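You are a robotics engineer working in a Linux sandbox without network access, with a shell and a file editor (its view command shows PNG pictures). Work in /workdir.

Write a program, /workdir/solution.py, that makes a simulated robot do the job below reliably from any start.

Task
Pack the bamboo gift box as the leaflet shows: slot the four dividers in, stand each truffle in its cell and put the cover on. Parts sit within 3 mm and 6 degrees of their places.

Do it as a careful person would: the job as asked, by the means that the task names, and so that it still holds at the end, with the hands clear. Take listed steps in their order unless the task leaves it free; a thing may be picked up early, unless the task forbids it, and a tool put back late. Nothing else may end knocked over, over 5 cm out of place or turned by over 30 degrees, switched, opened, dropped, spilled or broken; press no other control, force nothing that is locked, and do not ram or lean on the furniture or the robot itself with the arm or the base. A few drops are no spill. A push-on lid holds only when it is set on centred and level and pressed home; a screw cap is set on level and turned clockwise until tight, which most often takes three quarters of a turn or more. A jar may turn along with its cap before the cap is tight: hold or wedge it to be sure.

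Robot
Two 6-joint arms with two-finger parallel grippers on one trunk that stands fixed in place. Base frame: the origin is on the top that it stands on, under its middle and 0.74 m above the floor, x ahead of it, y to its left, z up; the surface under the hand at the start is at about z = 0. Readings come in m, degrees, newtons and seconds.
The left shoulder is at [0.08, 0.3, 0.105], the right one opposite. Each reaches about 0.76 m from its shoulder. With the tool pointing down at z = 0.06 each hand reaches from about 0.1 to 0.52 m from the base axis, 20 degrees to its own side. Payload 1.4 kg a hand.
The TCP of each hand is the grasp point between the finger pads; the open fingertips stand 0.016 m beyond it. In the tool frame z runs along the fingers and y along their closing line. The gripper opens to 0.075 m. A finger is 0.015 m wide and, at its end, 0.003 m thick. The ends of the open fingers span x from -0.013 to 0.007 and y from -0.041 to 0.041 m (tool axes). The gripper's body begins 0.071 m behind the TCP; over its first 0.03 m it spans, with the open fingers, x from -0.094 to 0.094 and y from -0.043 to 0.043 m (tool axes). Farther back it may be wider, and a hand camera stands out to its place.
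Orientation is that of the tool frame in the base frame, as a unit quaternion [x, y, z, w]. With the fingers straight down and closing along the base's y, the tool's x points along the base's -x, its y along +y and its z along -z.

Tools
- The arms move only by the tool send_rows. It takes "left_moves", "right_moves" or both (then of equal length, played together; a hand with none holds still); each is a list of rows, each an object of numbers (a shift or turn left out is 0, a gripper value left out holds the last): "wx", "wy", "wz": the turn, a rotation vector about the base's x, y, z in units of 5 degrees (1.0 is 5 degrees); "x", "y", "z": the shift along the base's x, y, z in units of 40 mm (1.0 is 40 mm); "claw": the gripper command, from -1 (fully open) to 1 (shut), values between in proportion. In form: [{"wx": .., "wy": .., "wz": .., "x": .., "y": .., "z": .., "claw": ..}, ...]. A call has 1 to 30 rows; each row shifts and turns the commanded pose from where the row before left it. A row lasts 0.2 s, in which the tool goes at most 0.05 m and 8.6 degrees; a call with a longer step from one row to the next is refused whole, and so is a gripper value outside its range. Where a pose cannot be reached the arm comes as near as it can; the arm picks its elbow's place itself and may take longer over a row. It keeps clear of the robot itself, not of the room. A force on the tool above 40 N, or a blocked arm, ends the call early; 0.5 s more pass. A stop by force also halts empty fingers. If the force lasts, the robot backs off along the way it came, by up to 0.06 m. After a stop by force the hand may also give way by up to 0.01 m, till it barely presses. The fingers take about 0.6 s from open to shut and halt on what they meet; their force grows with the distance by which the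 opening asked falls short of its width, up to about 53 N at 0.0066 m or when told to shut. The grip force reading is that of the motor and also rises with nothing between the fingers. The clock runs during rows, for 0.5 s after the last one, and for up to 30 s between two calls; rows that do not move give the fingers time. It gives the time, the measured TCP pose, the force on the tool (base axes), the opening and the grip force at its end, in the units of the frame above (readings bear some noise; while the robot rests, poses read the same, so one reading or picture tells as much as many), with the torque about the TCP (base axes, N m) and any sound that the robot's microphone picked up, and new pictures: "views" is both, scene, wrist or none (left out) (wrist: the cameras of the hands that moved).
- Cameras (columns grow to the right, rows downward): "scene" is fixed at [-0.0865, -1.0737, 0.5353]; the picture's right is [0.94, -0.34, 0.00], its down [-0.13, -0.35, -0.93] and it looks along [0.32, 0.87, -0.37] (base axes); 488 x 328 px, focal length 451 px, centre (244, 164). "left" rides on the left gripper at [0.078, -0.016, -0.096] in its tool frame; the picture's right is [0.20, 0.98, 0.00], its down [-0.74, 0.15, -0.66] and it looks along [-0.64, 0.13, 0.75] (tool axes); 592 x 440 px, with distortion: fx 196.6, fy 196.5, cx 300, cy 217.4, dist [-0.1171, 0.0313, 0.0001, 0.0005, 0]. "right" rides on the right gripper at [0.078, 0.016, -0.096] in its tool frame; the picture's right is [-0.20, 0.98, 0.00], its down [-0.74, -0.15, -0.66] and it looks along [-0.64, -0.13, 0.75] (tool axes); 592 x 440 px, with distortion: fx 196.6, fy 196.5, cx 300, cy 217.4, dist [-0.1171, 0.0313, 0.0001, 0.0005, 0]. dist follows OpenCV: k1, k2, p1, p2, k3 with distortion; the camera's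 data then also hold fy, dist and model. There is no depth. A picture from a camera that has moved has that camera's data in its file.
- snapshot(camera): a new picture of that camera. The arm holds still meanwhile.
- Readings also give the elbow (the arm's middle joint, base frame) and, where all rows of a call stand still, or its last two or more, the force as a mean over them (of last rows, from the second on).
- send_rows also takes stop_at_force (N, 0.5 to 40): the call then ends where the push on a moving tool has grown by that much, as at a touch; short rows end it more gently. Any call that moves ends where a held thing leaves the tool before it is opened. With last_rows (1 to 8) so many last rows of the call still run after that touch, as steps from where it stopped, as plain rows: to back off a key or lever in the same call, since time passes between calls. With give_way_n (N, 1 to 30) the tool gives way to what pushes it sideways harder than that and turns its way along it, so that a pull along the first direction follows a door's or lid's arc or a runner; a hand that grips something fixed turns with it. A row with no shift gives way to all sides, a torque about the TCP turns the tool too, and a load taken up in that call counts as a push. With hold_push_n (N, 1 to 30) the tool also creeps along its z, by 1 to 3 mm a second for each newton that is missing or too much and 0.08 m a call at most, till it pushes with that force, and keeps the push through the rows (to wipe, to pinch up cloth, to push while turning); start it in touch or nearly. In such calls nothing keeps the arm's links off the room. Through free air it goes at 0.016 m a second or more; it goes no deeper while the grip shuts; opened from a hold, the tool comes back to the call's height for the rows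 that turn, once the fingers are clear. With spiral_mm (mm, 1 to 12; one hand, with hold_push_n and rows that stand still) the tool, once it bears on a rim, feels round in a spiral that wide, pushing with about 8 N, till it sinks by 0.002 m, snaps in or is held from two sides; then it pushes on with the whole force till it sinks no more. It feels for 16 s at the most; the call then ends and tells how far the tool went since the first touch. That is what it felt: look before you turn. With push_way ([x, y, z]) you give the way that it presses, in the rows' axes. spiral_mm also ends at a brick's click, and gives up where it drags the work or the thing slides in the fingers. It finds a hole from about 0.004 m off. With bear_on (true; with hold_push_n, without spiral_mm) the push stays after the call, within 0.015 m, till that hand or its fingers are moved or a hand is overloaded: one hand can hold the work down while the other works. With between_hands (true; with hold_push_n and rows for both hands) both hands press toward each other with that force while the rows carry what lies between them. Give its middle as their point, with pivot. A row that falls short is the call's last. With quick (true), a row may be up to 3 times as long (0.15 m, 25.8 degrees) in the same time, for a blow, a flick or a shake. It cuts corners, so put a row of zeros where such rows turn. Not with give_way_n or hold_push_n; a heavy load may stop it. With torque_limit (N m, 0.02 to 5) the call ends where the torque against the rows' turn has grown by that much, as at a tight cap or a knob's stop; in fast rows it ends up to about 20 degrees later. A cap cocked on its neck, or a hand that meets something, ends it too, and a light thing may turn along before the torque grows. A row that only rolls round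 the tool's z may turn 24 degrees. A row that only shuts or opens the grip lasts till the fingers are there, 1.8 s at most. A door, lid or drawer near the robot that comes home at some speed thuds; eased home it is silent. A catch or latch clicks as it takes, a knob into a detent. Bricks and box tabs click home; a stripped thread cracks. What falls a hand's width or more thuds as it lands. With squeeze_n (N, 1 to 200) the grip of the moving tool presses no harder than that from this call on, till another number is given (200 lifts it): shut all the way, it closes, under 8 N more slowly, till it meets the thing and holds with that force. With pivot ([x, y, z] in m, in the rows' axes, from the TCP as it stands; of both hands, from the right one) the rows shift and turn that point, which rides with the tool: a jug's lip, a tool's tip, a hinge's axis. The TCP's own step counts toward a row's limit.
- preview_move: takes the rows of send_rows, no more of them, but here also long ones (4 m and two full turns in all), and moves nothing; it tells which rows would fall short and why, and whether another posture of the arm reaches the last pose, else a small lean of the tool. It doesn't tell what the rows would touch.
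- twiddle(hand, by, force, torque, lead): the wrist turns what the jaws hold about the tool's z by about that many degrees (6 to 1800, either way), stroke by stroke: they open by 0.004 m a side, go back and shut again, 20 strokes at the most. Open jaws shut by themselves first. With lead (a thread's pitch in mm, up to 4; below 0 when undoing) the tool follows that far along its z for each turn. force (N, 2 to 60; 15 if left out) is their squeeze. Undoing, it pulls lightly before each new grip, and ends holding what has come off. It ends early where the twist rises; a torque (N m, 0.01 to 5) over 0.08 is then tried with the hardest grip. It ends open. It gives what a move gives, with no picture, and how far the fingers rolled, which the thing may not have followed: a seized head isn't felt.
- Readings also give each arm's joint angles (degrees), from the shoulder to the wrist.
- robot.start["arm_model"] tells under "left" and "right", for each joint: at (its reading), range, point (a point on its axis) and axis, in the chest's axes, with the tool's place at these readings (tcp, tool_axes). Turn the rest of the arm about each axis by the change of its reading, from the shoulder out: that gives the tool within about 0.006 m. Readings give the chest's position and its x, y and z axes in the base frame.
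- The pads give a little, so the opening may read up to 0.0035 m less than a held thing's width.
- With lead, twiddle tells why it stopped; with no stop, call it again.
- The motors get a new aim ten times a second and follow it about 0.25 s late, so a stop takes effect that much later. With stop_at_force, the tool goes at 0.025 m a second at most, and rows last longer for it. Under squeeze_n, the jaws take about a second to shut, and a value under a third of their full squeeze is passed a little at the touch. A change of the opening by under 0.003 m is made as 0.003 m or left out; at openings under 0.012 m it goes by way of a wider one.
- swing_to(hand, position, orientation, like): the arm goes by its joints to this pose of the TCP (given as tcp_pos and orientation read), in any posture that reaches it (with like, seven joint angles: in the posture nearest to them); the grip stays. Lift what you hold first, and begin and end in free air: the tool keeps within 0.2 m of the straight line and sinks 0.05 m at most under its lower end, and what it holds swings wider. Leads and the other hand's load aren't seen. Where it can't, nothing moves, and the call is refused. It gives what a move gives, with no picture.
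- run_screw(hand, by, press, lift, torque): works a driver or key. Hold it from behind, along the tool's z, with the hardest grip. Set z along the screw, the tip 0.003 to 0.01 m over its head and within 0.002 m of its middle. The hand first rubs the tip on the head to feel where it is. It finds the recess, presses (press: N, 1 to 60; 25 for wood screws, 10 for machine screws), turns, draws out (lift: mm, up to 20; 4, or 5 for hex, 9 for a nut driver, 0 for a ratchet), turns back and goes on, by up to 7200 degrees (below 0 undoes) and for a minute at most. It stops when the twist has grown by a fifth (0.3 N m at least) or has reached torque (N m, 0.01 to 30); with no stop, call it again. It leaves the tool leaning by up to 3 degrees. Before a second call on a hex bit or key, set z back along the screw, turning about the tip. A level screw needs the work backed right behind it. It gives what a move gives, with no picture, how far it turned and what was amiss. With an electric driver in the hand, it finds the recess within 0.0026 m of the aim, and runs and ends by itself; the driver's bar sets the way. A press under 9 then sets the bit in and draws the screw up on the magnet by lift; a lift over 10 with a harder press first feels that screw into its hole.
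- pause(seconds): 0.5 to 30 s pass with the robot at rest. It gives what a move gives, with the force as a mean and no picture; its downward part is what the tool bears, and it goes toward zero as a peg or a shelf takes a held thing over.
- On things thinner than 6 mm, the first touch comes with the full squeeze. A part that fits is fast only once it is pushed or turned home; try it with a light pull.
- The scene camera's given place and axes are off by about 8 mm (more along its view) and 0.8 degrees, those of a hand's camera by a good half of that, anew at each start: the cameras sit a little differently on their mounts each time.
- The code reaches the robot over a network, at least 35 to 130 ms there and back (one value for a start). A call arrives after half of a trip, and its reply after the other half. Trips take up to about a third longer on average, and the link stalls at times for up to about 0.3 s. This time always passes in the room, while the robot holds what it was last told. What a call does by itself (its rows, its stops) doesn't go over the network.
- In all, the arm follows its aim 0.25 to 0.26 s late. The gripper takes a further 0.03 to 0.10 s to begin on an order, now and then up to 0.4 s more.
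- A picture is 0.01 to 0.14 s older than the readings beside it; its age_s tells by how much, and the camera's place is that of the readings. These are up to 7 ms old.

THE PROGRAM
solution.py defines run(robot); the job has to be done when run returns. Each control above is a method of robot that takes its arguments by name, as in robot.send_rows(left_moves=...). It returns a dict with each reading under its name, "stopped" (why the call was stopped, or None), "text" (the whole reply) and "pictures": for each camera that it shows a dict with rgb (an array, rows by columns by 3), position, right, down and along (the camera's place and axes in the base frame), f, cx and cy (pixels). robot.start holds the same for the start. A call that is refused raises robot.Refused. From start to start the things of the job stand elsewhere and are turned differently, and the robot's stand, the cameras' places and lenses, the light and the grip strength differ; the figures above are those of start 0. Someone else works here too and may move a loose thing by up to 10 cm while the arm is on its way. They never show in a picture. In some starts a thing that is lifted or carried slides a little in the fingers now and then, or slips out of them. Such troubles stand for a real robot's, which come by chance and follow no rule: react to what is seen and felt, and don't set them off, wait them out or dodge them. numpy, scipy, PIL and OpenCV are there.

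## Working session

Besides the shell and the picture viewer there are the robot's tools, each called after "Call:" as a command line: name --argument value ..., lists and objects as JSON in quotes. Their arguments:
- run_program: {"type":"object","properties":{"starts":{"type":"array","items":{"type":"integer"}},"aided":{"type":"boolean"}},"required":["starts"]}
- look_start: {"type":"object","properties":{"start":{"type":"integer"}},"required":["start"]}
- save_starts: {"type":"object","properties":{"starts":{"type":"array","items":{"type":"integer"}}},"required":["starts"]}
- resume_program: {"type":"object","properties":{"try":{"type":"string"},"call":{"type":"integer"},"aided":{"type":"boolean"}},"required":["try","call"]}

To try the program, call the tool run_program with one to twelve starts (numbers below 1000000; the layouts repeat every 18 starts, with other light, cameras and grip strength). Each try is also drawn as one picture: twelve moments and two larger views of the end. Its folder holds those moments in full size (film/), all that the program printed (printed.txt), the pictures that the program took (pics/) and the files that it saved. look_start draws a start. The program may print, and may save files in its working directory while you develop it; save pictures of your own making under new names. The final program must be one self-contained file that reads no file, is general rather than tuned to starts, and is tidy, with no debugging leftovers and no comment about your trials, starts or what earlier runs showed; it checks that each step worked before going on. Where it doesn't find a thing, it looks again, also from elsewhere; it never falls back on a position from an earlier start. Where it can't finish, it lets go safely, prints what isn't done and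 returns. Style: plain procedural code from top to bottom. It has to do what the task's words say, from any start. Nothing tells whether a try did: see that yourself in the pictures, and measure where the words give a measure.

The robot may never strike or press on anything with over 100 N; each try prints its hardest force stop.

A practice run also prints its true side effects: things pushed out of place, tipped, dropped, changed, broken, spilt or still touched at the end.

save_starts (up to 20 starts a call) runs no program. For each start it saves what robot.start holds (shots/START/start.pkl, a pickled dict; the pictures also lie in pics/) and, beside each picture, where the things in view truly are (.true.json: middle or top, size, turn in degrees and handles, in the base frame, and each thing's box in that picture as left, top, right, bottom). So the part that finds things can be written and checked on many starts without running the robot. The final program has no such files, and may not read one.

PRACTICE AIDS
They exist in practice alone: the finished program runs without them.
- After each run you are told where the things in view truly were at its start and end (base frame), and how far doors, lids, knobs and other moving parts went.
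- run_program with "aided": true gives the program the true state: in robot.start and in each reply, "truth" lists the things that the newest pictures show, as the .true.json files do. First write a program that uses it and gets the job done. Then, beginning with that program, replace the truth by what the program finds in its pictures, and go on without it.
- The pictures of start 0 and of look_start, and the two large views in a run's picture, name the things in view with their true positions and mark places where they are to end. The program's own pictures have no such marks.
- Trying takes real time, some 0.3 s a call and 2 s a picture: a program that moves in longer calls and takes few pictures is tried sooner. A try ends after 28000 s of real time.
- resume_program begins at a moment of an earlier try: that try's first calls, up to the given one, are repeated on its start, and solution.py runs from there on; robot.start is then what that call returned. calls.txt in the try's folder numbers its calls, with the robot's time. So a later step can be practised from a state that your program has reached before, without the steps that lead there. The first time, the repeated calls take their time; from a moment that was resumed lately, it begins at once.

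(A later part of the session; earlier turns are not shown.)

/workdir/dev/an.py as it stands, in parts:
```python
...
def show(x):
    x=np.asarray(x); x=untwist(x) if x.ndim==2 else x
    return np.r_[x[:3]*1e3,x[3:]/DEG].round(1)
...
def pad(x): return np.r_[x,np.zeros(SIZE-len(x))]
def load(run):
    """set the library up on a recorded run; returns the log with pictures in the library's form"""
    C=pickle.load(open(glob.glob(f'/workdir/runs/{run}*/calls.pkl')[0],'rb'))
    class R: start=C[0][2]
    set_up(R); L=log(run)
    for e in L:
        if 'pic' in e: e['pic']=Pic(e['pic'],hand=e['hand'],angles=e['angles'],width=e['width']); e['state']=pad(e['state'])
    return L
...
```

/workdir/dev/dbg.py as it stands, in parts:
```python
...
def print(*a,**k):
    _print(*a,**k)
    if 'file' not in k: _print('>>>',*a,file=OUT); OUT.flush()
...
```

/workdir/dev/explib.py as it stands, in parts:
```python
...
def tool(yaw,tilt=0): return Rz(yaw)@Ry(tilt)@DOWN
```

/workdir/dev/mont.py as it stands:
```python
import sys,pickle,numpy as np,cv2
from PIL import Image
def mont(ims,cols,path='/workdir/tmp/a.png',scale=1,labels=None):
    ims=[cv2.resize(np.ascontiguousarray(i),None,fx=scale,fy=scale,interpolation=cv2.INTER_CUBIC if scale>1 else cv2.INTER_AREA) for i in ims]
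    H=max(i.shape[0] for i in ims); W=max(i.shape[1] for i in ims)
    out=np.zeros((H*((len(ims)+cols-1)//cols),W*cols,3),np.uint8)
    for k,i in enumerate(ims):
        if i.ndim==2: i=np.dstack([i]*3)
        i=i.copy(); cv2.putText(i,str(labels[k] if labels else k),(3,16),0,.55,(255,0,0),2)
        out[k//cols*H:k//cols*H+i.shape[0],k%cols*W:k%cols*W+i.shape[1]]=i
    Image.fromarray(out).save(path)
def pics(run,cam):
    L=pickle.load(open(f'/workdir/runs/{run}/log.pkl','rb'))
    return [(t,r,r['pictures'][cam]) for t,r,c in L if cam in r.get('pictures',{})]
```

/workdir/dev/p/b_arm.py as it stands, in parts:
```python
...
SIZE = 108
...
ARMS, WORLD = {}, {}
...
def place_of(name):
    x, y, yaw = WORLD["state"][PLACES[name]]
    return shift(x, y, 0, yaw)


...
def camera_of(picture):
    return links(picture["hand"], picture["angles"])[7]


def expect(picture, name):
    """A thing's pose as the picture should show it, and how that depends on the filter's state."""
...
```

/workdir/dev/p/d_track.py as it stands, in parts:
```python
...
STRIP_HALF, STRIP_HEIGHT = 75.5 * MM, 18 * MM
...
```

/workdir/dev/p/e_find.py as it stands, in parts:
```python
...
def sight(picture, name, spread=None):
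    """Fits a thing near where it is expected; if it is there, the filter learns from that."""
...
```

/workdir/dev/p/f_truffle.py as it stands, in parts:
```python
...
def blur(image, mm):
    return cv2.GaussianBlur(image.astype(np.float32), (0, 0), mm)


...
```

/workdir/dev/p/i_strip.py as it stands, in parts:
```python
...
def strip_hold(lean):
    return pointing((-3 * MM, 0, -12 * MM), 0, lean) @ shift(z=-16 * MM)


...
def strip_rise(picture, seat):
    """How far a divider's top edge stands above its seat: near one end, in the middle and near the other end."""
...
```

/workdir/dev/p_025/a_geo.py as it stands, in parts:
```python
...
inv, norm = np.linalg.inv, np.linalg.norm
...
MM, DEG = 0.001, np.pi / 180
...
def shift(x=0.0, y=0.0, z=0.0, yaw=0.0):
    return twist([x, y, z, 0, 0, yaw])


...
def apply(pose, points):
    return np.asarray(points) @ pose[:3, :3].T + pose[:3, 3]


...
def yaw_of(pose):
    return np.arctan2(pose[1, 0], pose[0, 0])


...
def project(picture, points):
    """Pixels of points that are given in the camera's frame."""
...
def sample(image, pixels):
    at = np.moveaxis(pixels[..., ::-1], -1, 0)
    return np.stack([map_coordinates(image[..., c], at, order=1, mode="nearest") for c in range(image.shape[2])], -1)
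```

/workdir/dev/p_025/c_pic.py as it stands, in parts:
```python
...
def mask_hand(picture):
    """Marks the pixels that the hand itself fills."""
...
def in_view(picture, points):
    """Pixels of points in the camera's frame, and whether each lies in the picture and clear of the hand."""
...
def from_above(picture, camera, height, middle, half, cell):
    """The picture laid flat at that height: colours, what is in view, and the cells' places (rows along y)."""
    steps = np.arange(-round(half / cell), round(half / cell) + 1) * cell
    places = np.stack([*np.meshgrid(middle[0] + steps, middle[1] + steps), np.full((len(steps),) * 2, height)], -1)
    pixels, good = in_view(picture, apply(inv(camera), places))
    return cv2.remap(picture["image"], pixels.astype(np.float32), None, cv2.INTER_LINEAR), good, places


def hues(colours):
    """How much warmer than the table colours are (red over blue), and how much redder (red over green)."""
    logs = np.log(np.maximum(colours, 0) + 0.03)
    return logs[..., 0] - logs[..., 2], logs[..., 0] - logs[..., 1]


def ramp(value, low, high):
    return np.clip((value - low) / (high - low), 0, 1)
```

View /workdir/tmp/m.png

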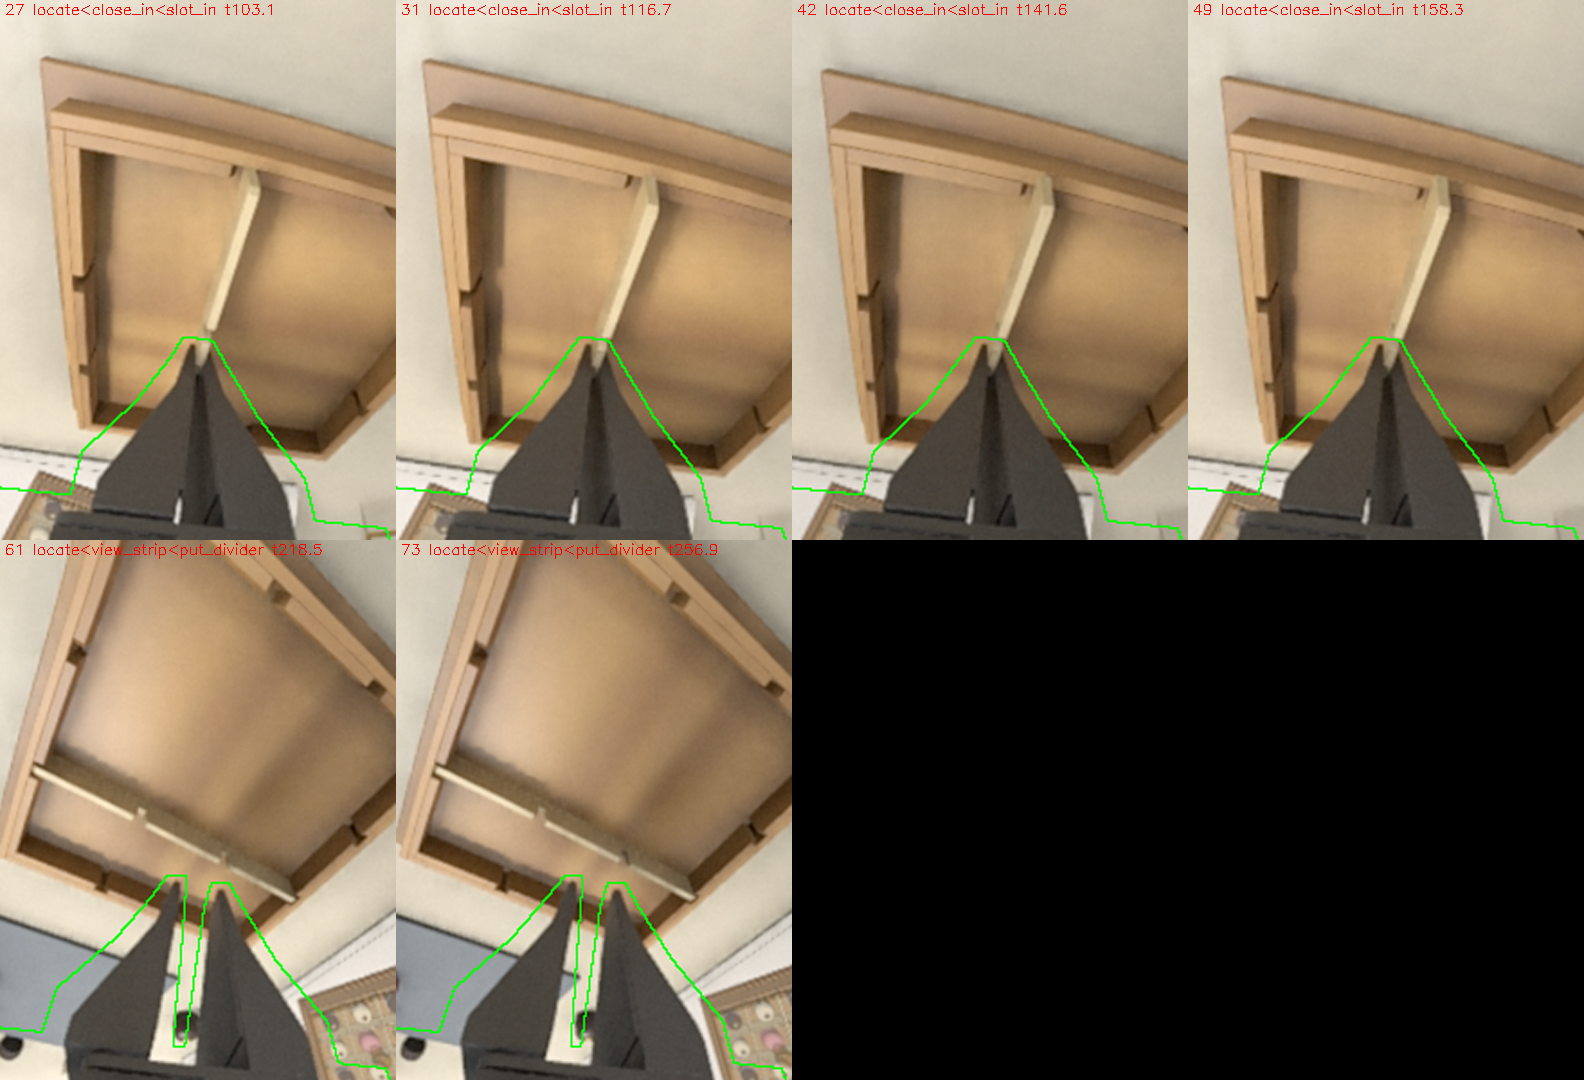

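```bash
cd /workdir/tmp; cat > t2.py <<'EOF'
exec(open('/workdir/dev/an.py').read())
L=load(sys.argv[1]); ims=[]
for k in map(int,sys.argv[2:]):
    e=L[k]; p=e['pic']; WORLD['state']=L[k+1]['state'] if 0 else e['state']; ARMS[e['hand']]['eye']=e['eye']; mask_hand(p)
    WORLD.update({a:b for a,b in e['world'].items()}); sight(p,'box')
    cam=inv(place_of('box'))@camera_of(p); tool=cam@inv(e['eye'])
    hold=strip_hold(0); strip=tool@inv(hold)
    im=cv2.resize((255*(p['rgb']/255.)**.8).astype(np.uint8)[60:230,260:380],None,fx=5,fy=5,interpolation=cv2.INTER_CUBIC)
    f=lambda P:((project(p,apply(inv(cam),P))-[260,60]+.5)*5-.5).round().astype(np.int32)
    for y in(-1.5e-3,1.5e-3): cv2.polylines(im,[f(apply(strip,[(x,y,0) for x in np.linspace(-.0755,0,10)]+[(-.0755,y,0),(-.0755,y,-.018)]))],False,(255,0,0))
    s=np.sign(tool[1,3])*.0245
    for z,w in((.026,3.8e-3),(.017,1.8e-3)): cv2.polylines(im,[f([(-.076,s-w,z),(-.072,s-w,z),(-.072,s+w,z),(-.076,s+w,z)])],True,(0,0,255))
    print(k,show(strip)); ims.append(im)
cv2.imwrite('m.png',np.hstack(ims)[...,::-1])
EOF
python t2.py 028 20 27 58
```

```text
20 [ -2.  -25.6  67.6  -0.2  -9.9   0.2]
27 [ -3.7 -24.7  46.5   0.  -10.    0. ]
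58 [ -4.1 -24.1  46.    0.1 -10.    0. ]
```

View /workdir/tmp/m.png

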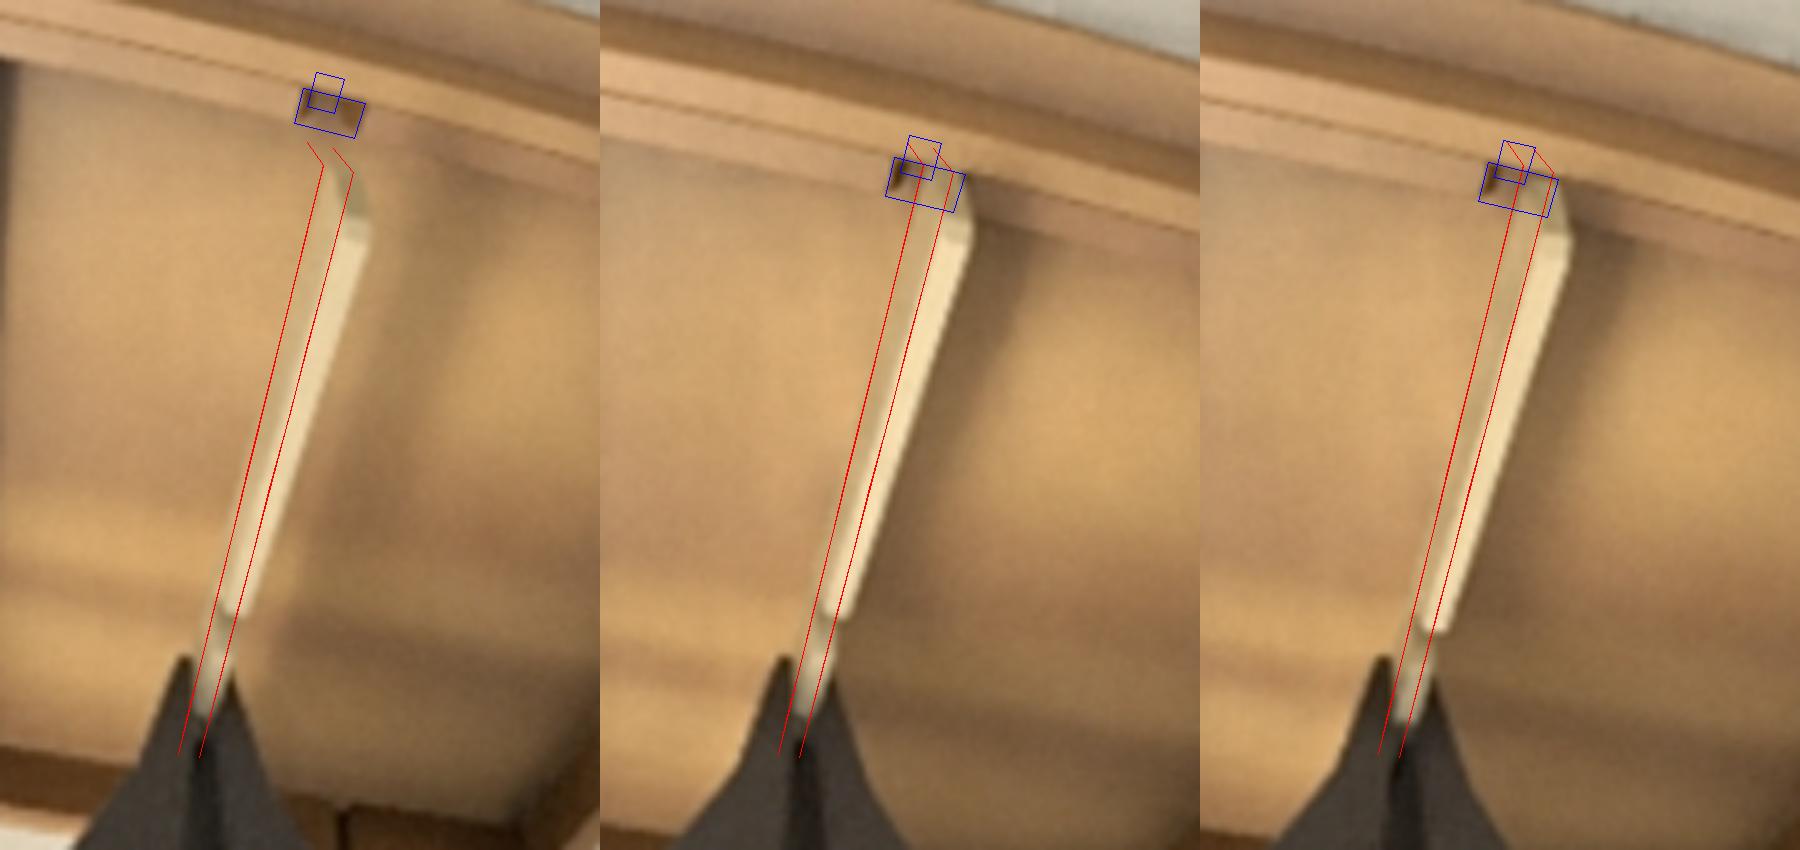

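```bash
cd /workdir/tmp; sed -i 's/hold=strip_hold(0);/hold=strip_hold(round(np.arccos(-tool[2,2])\/DEG\/10)*10*DEG);/' t2.py; python t2.py 028 20 27 58
cat > t3.py <<'EOF'
exec(open('/workdir/dev/an.py').read())
for run in sys.argv[1:]:
    try: L=load(run)
    except Exception as ex: print(run,ex); continue
    out=[]
    for k,e in enumerate(L):
        if 'pic' not in e or e['width']>.005 or 'slot_in' not in e['tag'] and 'close_in' not in e['tag'] or not .05<e['tool'][2,3]<.08: continue
        p=e['pic']; WORLD['state']=e['state']; ARMS[e['hand']]['eye']=e['eye']; mask_hand(p)
        lean=round(np.arccos(-e['tool'][2,2])/DEG/10)*10*DEG; hold=strip_hold(lean); picture=p
        camera, cell = hold @ ARMS[picture["hand"]]["eye"], 0.25 * MM
        colours, _, places = from_above(picture, camera, 0, (-STRIP_HALF, 0), 30 * MM, cell)
        corners = np.array([(x, y, z) for x in (-STRIP_HALF, 0) for y in (-1.5 * MM, 1.5 * MM) for z in (0, -STRIP_HEIGHT)])
        corners += (camera[:3, 3] - corners) * corners[:, 2:] / (corners[:, 2:] - camera[2, 3])
        hull = cv2.convexHull(((corners - places[0, 0])[:, :2] / cell).round().astype(np.int32))
        shape = blur(cv2.fillConvexPoly(np.zeros(colours.shape[:2], np.uint8), hull, 1), 2)
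        warm, red = hues(colours[84:157])
        fits = cv2.matchTemplate(ramp(red, 0.2, 0.07) * ramp(warm, 0.03, 0.12), shape[96:145, 96:168], cv2.TM_CCOEFF_NORMED)
        v,u=np.unravel_index(fits.argmax(),fits.shape); out.append(f"{k}:{(u-96)/4:.1f},{(v-12)/4:.2f}({fits.max():.2f})")
    print(run,show(ARMS['left']['eye']@inv(ARMS['left']['mount'])),' '.join(out))
EOF
ls ../runs | grep -E '02[458]'; python t3.py 024_start1 024_start7 025_start0 025_start1 025_start7 025_start8 028
```

```text
20 [  0.2 -25.6  67.2  -0.2   0.1   0.1]
27 [ -1.6 -24.7  46.2   0.   -0.    0. ]
58 [ -2.  -24.1  45.6   0.1   0.    0. ]
024_start0
024_start1
024_start7
025_start0
025_start1
025_start7
025_start8
028_start3
024_start1 [ 0.  0.  0. -0. -0. -0.] 
024_start7 [ 0.  0.  0.  0. -0. -0.] 
025_start0 [ 7.8  3.1  2.8 -0.  -0.  -0. ] 21:0.8,1.50(0.98) 22:1.0,1.50(0.97) 23:1.0,1.50(0.98) 35:0.0,1.25(0.98) 36:-0.2,1.50(0.83) 50:0.5,1.25(0.97) 51:0.5,1.25(0.96) 52:0.5,1.25(0.95) 53:0.5,1.25(0.94) 54:0.8,1.25(0.94) 55:0.8,1.25(0.95) 67:0.2,1.25(0.97) 68:0.5,1.25(0.95) 69:0.8,1.25(0.97) 71:1.0,1.50(0.97) 72:1.0,1.50(0.98)
025_start1 [-7.2 -3.3  7.6 -0.  -0.  -0. ] 21:0.5,0.50(0.96) 22:0.2,0.50(0.95) 23:0.5,0.75(0.94) 24:0.5,0.75(0.94) 25:0.5,0.75(0.94) 33:0.5,2.25(0.94) 34:0.2,2.25(0.94) 35:0.5,2.25(0.95) 36:0.2,2.25(0.93) 37:0.2,2.25(0.92) 38:0.2,2.50(0.93) 44:0.5,2.25(0.94) 45:0.5,2.25(0.94) 46:0.2,2.25(0.93) 47:0.5,2.50(0.93) 53:0.5,2.25(0.94) 54:0.2,2.25(0.93) 55:0.2,2.25(0.93) 56:0.5,2.25(0.93) 58:0.2,2.25(0.92) 59:0.2,2.25(0.93) 74:0.5,0.75(0.94) 75:0.2,1.00(0.93) 76:0.2,1.00(0.94) 77:0.5,1.00(0.94) 78:0.5,1.00(0.93) 79:0.5,1.00(0.94) 80:0.5,1.00(0.93) 88:0.5,2.25(0.94) 89:0.5,2.25(0.94) 90:0.5,2.25(0.93) 91:0.2,2.25(0.93) 93:0.5,2.25(0.94) 101:0.5,2.25(0.94) 102:0.5,2.25(0.94) 103:0.5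,2.25(0.94) 104:0.5,2.50(0.93) 106:0.5,2.25(0.93) 116:0.5,2.00(0.94) 117:0.5,2.00(0.95) 118:0.5,2.25(0.94) 119:0.5,2.25(0.94) 132:-3.5,2.50(0.90) 133:-3.5,2.75(0.89) 135:-3.5,2.75(0.89) 136:-3.8,2.75(0.88) 137:-3.5,2.75(0.88) 151:-4.0,0.75(0.91) 152:-4.0,0.75(0.91) 153:-4.0,0.75(0.90) 155:-4.0,0.75(0.91) 157:-4.0,0.75(0.90) 164:-4.0,2.75(0.91) 165:-4.0,2.75(0.91) 166:-4.0,2.75(0.90) 168:-4.0,2.75(0.89) 174:-4.0,2.75(0.91) 175:-4.0,2.75(0.90) 176:-4.0,2.75(0.90) 177:-4.0,2.75(0.90) 178:-4.0,2.75(0.90) 179:-4.8,2.75(0.91) 180:-4.0,2.75(0.90) 186:-4.0,2.75(0.91) 187:-4.0,2.75(0.90) 188:-3.8,2.75(0.91) 189:-3.8,2.75(0.90) 200:0.8,0.75(0.98) 201:0.8,1.00(0.97) 208:0.8,2.25(0.96) 209:0.8,2.50(0.95) 210:0.8,2.50(0.96) 211:0.8,2.50(0.95) 220:0.8,2.25(0.95) 221:0.8,2.50(0.96) 222:0.8,2.50(0.96) 223:0.8,2.50(0.95) 224:0.8,2.50(0.95) 225:0.8,2.50(0.95) 226:0.8,2.50(0.95) 232:0.8,2.25(0.96) 233:0.8,2.50(0.95) 234:1.0,2.50(0.95) 236:0.8,2.50(0.95) 237:0.8,2.50(0.95) 238:0.8,2.50(0.95) 250:-7.2,0.75(0.94) 251:-7.2,0.75(0.92) 252:-7.0,0.75(0.93) 262:-7.2,2.75(0.91) 263:-8.0,3.00(0.92) 264:-8.0,3.00(0.92) 265:-7.2,3.00(0.92) 267:-7.0,3.00(0.90) 268:-7.2,3.00(0.92) 269:-8.0,3.00(0.92) 279:-7.0,2.25(0.94) 280:-7.2,2.25(0.93) 281:-7.0,2.25(0.93) 283:-7.0,2.00(0.90) 284:-7.0,2.00(0.90) 285:-7.0,2.00(0.91) 286:-7.0,2.00(0.91) 297:-7.2,2.00(0.94) 298:-7.0,2.00(0.94) 299:-7.0,1.75(0.92) 300:-7.0,1.75(0.92) 301:-7.0,2.00(0.91) 302:-7.0,1.75(0.92) 303:-7.0,1.75(0.92)
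025_start7 [-0.7 -3.5 -4.7  0.  -0.  -0. ] 20:0.2,1.50(0.94) 21:0.5,1.50(0.94) 22:0.2,1.50(0.92) 35:0.5,1.75(0.96) 36:0.5,1.75(0.96) 48:0.8,1.25(0.97) 49:0.8,1.50(0.96) 50:1.0,1.50(0.96) 61:0.8,1.75(0.97) 62:1.0,1.75(0.94)
025_start8 [ 0.8 -7.5  0.3  0.   0.   0. ] 21:-0.2,0.25(0.77) 22:0.2,0.50(0.96) 23:0.2,0.50(0.95) 24:0.0,0.50(0.86) 25:0.0,0.50(0.94) 26:0.2,0.50(0.95) 27:0.0,0.50(0.94) 28:0.0,0.50(0.95) 40:0.8,0.50(0.97) 41:0.5,0.50(0.77) 42:0.5,0.50(0.81) 43:0.8,0.50(0.96) 57:0.8,0.75(0.84) 58:0.8,0.75(0.85) 59:1.0,1.00(0.82) 60:1.0,1.00(0.81) 61:1.0,1.00(0.84) 62:1.0,1.00(0.81) 74:1.0,0.25(0.95) 75:1.0,0.50(0.88) 76:1.2,0.50(0.89) 77:1.2,0.25(0.89)
028 [ 7.3 -1.4 -9.5  0.   0.  -0. ] 19:0.5,1.25(0.94) 20:0.5,1.25(0.94) 21:0.8,1.50(0.92) 22:0.8,1.50(0.92) 23:0.8,1.50(0.92) 24:1.0,1.50(0.90) 27:0.8,1.50(0.92) 34:4.2,2.75(0.94) 35:3.5,2.75(0.93) 36:4.5,3.00(0.93) 37:2.5,2.75(0.93) 38:2.5,2.75(0.93) 45:2.5,2.75(0.94) 46:4.8,3.00(0.93) 47:2.8,3.00(0.92) 55:1.8,1.50(0.96) 56:1.5,1.50(0.93) 57:1.5,1.50(0.94) 66:-0.8,1.00(0.95) 67:-1.0,1.00(0.92) 70:-0.5,1.25(0.90) 82:-1.5,1.00(0.96) 83:-1.5,1.00(0.96) 84:-1.5,1.00(0.93) 85:-1.5,1.00(0.93) 86:-1.2,1.00(0.92) 87:-1.5,1.00(0.93) 90:-1.5,1.00(0.92) 91:-1.0,1.25(0.91) 101:1.0,1.25(0.96) 102:0.8,1.25(0.92) 103:1.5,1.50(0.91) 104:1.2,1.50(0.92) 106:1.0,1.50(0.91) 107:1.0,1.50(0.91) 119:-2.0,0.50(0.95) 120:-2.0,0.75(0.91) 121:-2.0,0.75(0.91) 122:-2.0,0.75(0.91) 123:-1.2,0.75(0.89) 128:-2.0,0.50(0.94) 129:-2.2,0.50(0.92) 140:0.5,1.00(0.94) 141:0.8,1.25(0.92) 142:0.8,1.25(0.92) 143:0.8,1.25(0.92) 144:0.8,1.25(0.91) 153:-0.8,1.00(0.95) 154:-1.0,1.00(0.92) 155:-0.5,1.25(0.92) 162:-1.0,1.00(0.95) 163:-1.0,1.00(0.93) 164:-1.0,1.00(0.92) 173:-0.2,1.00(0.95) 174:-0.2,1.00(0.95) 175:0.0,1.25(0.93) 176:-0.2,1.25(0.92) 177:0.0,1.25(0.93) 178:0.0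,1.25(0.91) 186:-0.2,1.25(0.95) 187:-0.5,1.25(0.95) 188:-0.5,1.25(0.93) 189:-0.5,1.25(0.91) 191:-0.5,1.25(0.91) 192:-0.5,1.25(0.92)
```

View /workdir/tmp/m.png

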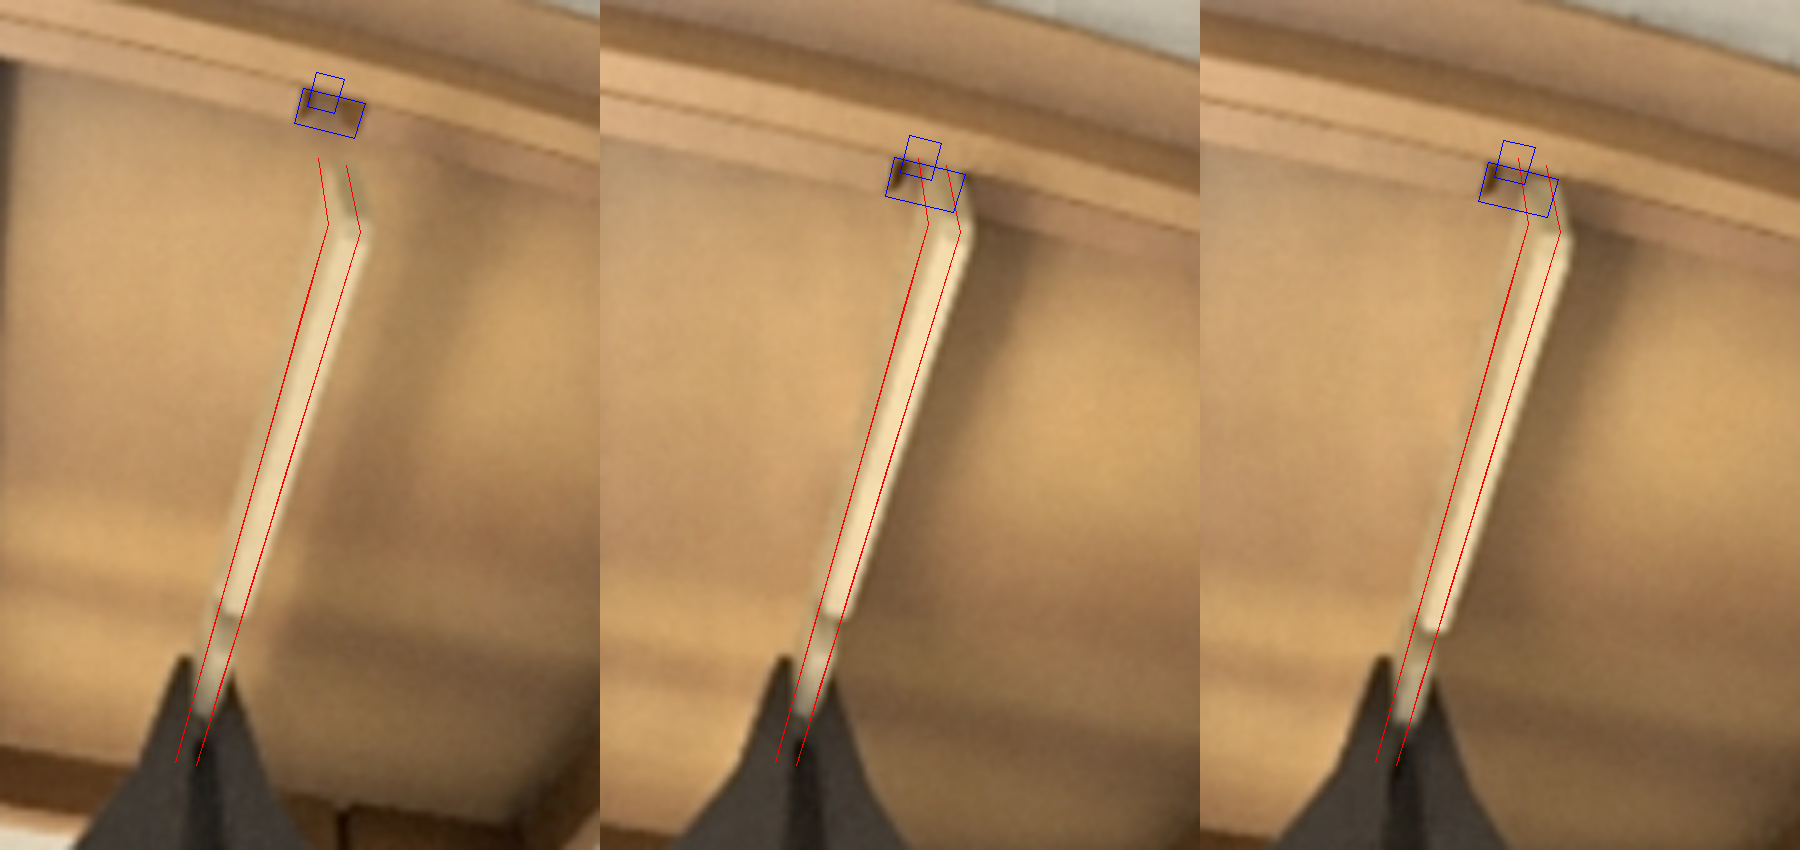

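```bash
cd /workdir/tmp; cat > t4.py <<'EOF'
exec(open('/workdir/dev/an.py').read())
def meas(picture,hold):
    camera, cell = hold @ ARMS[picture["hand"]]["eye"], 0.25 * MM
    colours, _, places = from_above(picture, camera, 0, (-STRIP_HALF, 0), 30 * MM, cell)
    corners = np.array([(x, y, z) for x in (-STRIP_HALF, 0) for y in (-1.5 * MM, 1.5 * MM) for z in (0, -STRIP_HEIGHT)])
    corners += (camera[:3, 3] - corners) * corners[:, 2:] / (corners[:, 2:] - camera[2, 3])
    hull = cv2.convexHull(((corners - places[0, 0])[:, :2] / cell).round().astype(np.int32))
    shape = blur(cv2.fillConvexPoly(np.zeros(colours.shape[:2], np.uint8), hull, 1), 2)
    warm, red = hues(colours[84:157])
    fits = cv2.matchTemplate(ramp(red, 0.2, 0.07) * ramp(warm, 0.03, 0.12), shape[96:145, 96:168], cv2.TM_CCOEFF_NORMED)
    v,u=np.unravel_index(fits.argmax(),fits.shape); return (u-96)/4,(v-12)/4
for run in sys.argv[1:]:
    L=load(run); print(run); line=''; last=1
    for k,e in enumerate(L[:135]):
        if 'pic' not in e or e['width']>.005 or 'close_in' not in e['tag'] or not e['tool'][2,3]<.054:
            if line: print(line); line=''
            continue
        nxt=L[k+1]
        if nxt['width']<.005 and abs(nxt['tool'][2,3]-e['tool'][2,3])<.0028 and 'close_in' in nxt['tag']: continue
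        p=e['pic']; WORLD['state']=e['state']; ARMS[e['hand']]['eye']=e['eye']; mask_hand(p)
        WORLD.update({a:b for a,b in e['world'].items()}); WORLD['spread']=np.pad(WORLD['spread'],(0,SIZE-len(WORLD['spread']))); sight(p,'box')
        tool=inv(place_of('box'))@camera_of(p)@inv(e['eye'])
        hold=strip_hold(round(np.arccos(-tool[2,2])/DEG/10)*10*DEG); s=tool@inv(hold)
        q=round(yaw_of(s)/(np.pi/2))*np.pi/2; s=shift(yaw=-q)@s; u=show(s); m=meas(p,hold)
        line+=f"{k}: z{u[2]-26:.0f} x{u[0]:+.1f} y{u[1]-np.sign(u[1])*24.5:+.1f} a{u[5]:+.1f} h({m[0]:.1f},{m[1]:.1f}) | "
EOF
python t4.py 025_start0 025_start1 025_start7 025_start8 028
```

```text
025_start0
25: z17 x-0.8 y+0.1 a+0.3 h(1.0,1.2) | 26: z12 x-0.3 y-0.1 a+0.2 h(1.5,2.0) | 
38: z20 x-0.8 y+0.3 a+0.1 h(0.0,1.5) | 39: z15 x-0.6 y+0.2 a+0.0 h(0.2,1.8) | 40: z10 x+0.3 y-0.2 a+0.0 h(1.0,2.2) | 
55: z21 x-0.8 y+0.6 a+0.1 h(0.8,1.2) | 56: z17 x-0.2 y+0.5 a+0.0 h(1.0,1.5) | 57: z8 x-0.3 y-0.3 a+0.2 h(2.0,1.5) | 
72: z20 x-1.1 y+0.4 a+0.0 h(1.0,1.5) | 73: z17 x-2.3 y-1.2 a+0.0 h(1.0,1.5) | 74: z12 x-0.1 y-0.3 a+0.2 h(1.2,1.5) | 75: z15 x-0.2 y-0.3 a-0.0 h(1.0,1.5) | 76: z12 x+0.1 y-0.4 a+0.1 h(1.2,1.5) | 
025_start1
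25: z21 x-3.8 y-0.2 a-0.1 h(0.5,0.8) | 28: z16 x-3.7 y+0.8 a-0.2 h(0.2,1.0) | 29: z12 x-3.6 y+0.8 a-0.1 h(0.2,2.0) | 
38: z21 x-2.9 y-0.5 a-0.1 h(0.2,2.5) | 39: z17 x-2.9 y-0.6 a-0.1 h(0.2,2.5) | 40: z10 x-3.5 y+0.1 a-0.1 h(0.2,2.2) | 
47: z21 x-1.9 y+0.3 a+0.1 h(0.5,2.5) | 48: z17 x-2.5 y+0.8 a+0.1 h(0.2,2.5) | 49: z10 x-3.1 y+0.1 a+0.1 h(0.2,2.5) | 
59: z20 x-3.2 y-0.6 a-0.2 h(0.2,2.2) | 61: z16 x-2.4 y+0.2 a+0.1 h(0.2,2.2) | 62: z12 x-2.2 y-1.3 a+0.0 h(0.5,2.2) | 63: z9 x-2.6 y-0.2 a+0.0 h(0.2,2.2) | 
80: z20 x-3.6 y-0.2 a-0.1 h(0.5,1.0) | 82: z16 x-3.5 y-0.4 a+0.1 h(0.5,1.2) | 84: z12 x-3.4 y-0.7 a-0.0 h(0.5,2.0) | 
96: z18 x-1.8 y-0.2 a-0.0 h(0.2,2.2) | 97: z12 x-1.6 y-0.5 a-0.0 h(0.8,2.5) | 
107: z20 x-2.5 y+0.5 a-0.1 h(0.2,2.5) | 110: z16 x-2.4 y+0.2 a-0.0 h(0.5,2.5) | 112: z10 x-2.1 y-1.1 a-0.0 h(0.5,2.2) | 
119: z21 x-2.3 y+0.0 a+0.1 h(0.5,2.2) | 122: z16 x-2.6 y-0.6 a-0.0 h(0.5,2.2) | 123: z11 x-3.1 y+0.7 a+0.0 h(0.5,2.5) | 
025_start7
22: z21 x-0.9 y-0.1 a+0.0 h(0.2,1.5) | 24: z16 x-1.1 y+0.4 a+0.1 h(0.5,1.8) | 25: z9 x+0.2 y-0.4 a+0.1 h(0.5,2.5) | 
37: z20 x-0.7 y-0.3 a-0.1 h(0.5,1.8) | 38: z17 x-0.3 y-0.5 a-0.1 h(0.5,1.8) | 39: z10 x-0.7 y-0.5 a+0.1 h(0.5,1.8) | 
50: z21 x-0.5 y+0.4 a-0.2 h(1.0,1.5) | 51: z16 x-0.2 y+0.6 a-0.2 h(1.0,1.5) | 52: z10 x-0.7 y-0.4 a+0.1 h(1.0,1.2) | 
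63: z20 x-1.1 y-0.4 a+0.1 h(1.0,1.8) | 64: z16 x-1.3 y+0.8 a+0.1 h(1.0,1.8) | 65: z12 x-0.8 y+0.4 a-0.2 h(1.5,2.5) | 
025_start8
28: z22 x+0.2 y-0.2 a+0.0 h(0.0,0.5) | 29: z16 x+0.3 y+0.1 a+0.1 h(0.0,0.5) | 30: z10 x-0.0 y-0.4 a+0.0 h(0.2,0.8) | 
43: z20 x-1.3 y+0.3 a-0.0 h(0.8,0.5) | 44: z17 x-0.5 y+0.2 a+0.0 h(0.8,0.5) | 45: z10 x-1.1 y-0.3 a-0.1 h(1.0,0.8) | 
62: z20 x-1.1 y+0.0 a-0.1 h(1.0,1.0) | 64: z17 x-1.1 y+0.0 a-0.1 h(1.0,1.0) | 65: z11 x-1.1 y-1.0 a-0.2 h(1.2,1.5) | 
77: z21 x-1.8 y-0.3 a+0.1 h(1.2,0.2) | 78: z16 x-1.9 y-0.6 a+0.0 h(1.5,0.5) | 79: z11 x-1.2 y-0.6 a-0.1 h(1.2,1.5) | 
028
27: z20 x-1.6 y-0.2 a+0.0 h(0.8,1.5) | 30: z16 x-1.8 y+0.3 a-0.0 h(1.2,2.0) | 31: z10 x-1.1 y+0.5 a+0.2 h(2.5,3.0) | 
40: z20 x-3.7 y+0.4 a+0.1 h(4.2,3.0) | 41: z16 x-3.8 y+0.5 a+0.1 h(2.5,3.0) | 42: z11 x-3.4 y+0.1 a+0.2 h(3.8,3.0) | 
47: z21 x-4.4 y-0.3 a+0.1 h(2.8,3.0) | 48: z16 x-4.9 y-0.4 a+0.1 h(2.8,3.0) | 49: z12 x-4.8 y-0.5 a-0.0 h(2.8,3.0) | 
58: z20 x-2.0 y+0.4 a+0.0 h(1.8,1.8) | 59: z17 x-2.3 y-0.4 a+0.0 h(1.8,1.8) | 60: z11 x-1.0 y-0.5 a+0.2 h(3.0,2.0) | 
70: z20 x+1.1 y+0.0 a-0.1 h(-0.5,1.2) | 71: z17 x+0.6 y-0.5 a+0.1 h(0.2,1.2) | 72: z10 x+1.8 y-1.0 a+0.4 h(1.0,1.2) | 
91: z21 x+1.2 y-0.2 a+0.1 h(-1.0,1.2) | 92: z17 x+1.4 y-0.4 a+0.1 h(-0.5,1.2) | 93: z9 x+1.1 y-0.3 a+0.2 h(1.2,1.5) | 
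107: z22 x-1.1 y+0.0 a-0.0 h(1.0,1.5) | 108: z16 x-0.9 y-0.4 a+0.1 h(1.8,1.5) | 109: z10 x-0.9 y-0.5 a+0.1 h(2.8,1.8) | 
123: z21 x+2.4 y-0.5 a+0.1 h(-1.2,0.8) | 124: z14 x+1.9 y-0.3 a+0.2 h(0.0,1.0) | 125: z10 x+1.9 y-0.4 a+0.1 h(0.5,1.0) | 
131: z20 x+2.1 y-0.6 a+0.2 h(-1.0,0.8) | 132: z17 x+2.0 y-0.4 a+0.2 h(-1.0,0.8) | 133: z10 x+2.0 y-0.3 a+0.2 h(0.2,1.0) | 
```

```bash
cd /workdir/tmp; cat > t1.py <<'EOF'
exec(open('/workdir/dev/an.py').read())
np.set_printoptions(precision=2)
L=load(sys.argv[1]); ims=[]
for k,e in enumerate(L):
    if 'seat' not in e: continue
    p=e['pic']; WORLD['state']=e['state']; ARMS[e['hand']]['eye']=e['eye']; mask_hand(p)
    WORLD.update({a:b for a,b in e['world'].items()}); sight(p,'box'); seat=e['seat']
    X,Z=np.meshgrid(np.arange(-80,81,.5),np.arange(25,-20,-.5))
    pixels, good = in_view(p, apply(expect(p, "box")[0] @ seat, np.stack([X,0*X,Z],-1)*MM))
    c=sample(p['image'],pixels); red=hues(c)[1]
    im=np.hstack([np.clip(c*180,0,255),np.dstack([np.clip(red*700,0,255)]*3)]).astype(np.uint8); im[50,::8]=(0,0,255); im[~np.hstack([good,good])]//=3
    ims.append(cv2.resize(im,None,fx=2,fy=2)); print(k,strip_rise(p,seat)*1e3,inv(expect(p, "box")[0] @ seat)[:3,3])
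cv2.imwrite('m.png',np.vstack(ims[:6])[...,::-1])
EOF
python t1.py 028
```

```text
61 [20.45  2.45  2.45] [-0.05  0.09  0.15]
73 [20.4  1.4  0.4] [-0.05  0.09  0.15]
94 [20.46  1.46  0.46] [-0.05  0.09  0.15]
110 [20.38  2.38  1.38] [-0.05  0.09  0.15]
134 [20.4  1.4  1.4] [-0.05  0.09  0.15]
147 [20.43  2.43  1.43] [-0.06  0.09  0.15]
158 [20.37  2.37  1.37] [-0.05  0.08  0.15]
167 [20.39  2.39  1.39] [-0.05  0.09  0.15]
181 [20.37  1.37  1.37] [-0.05  0.08  0.15]
```

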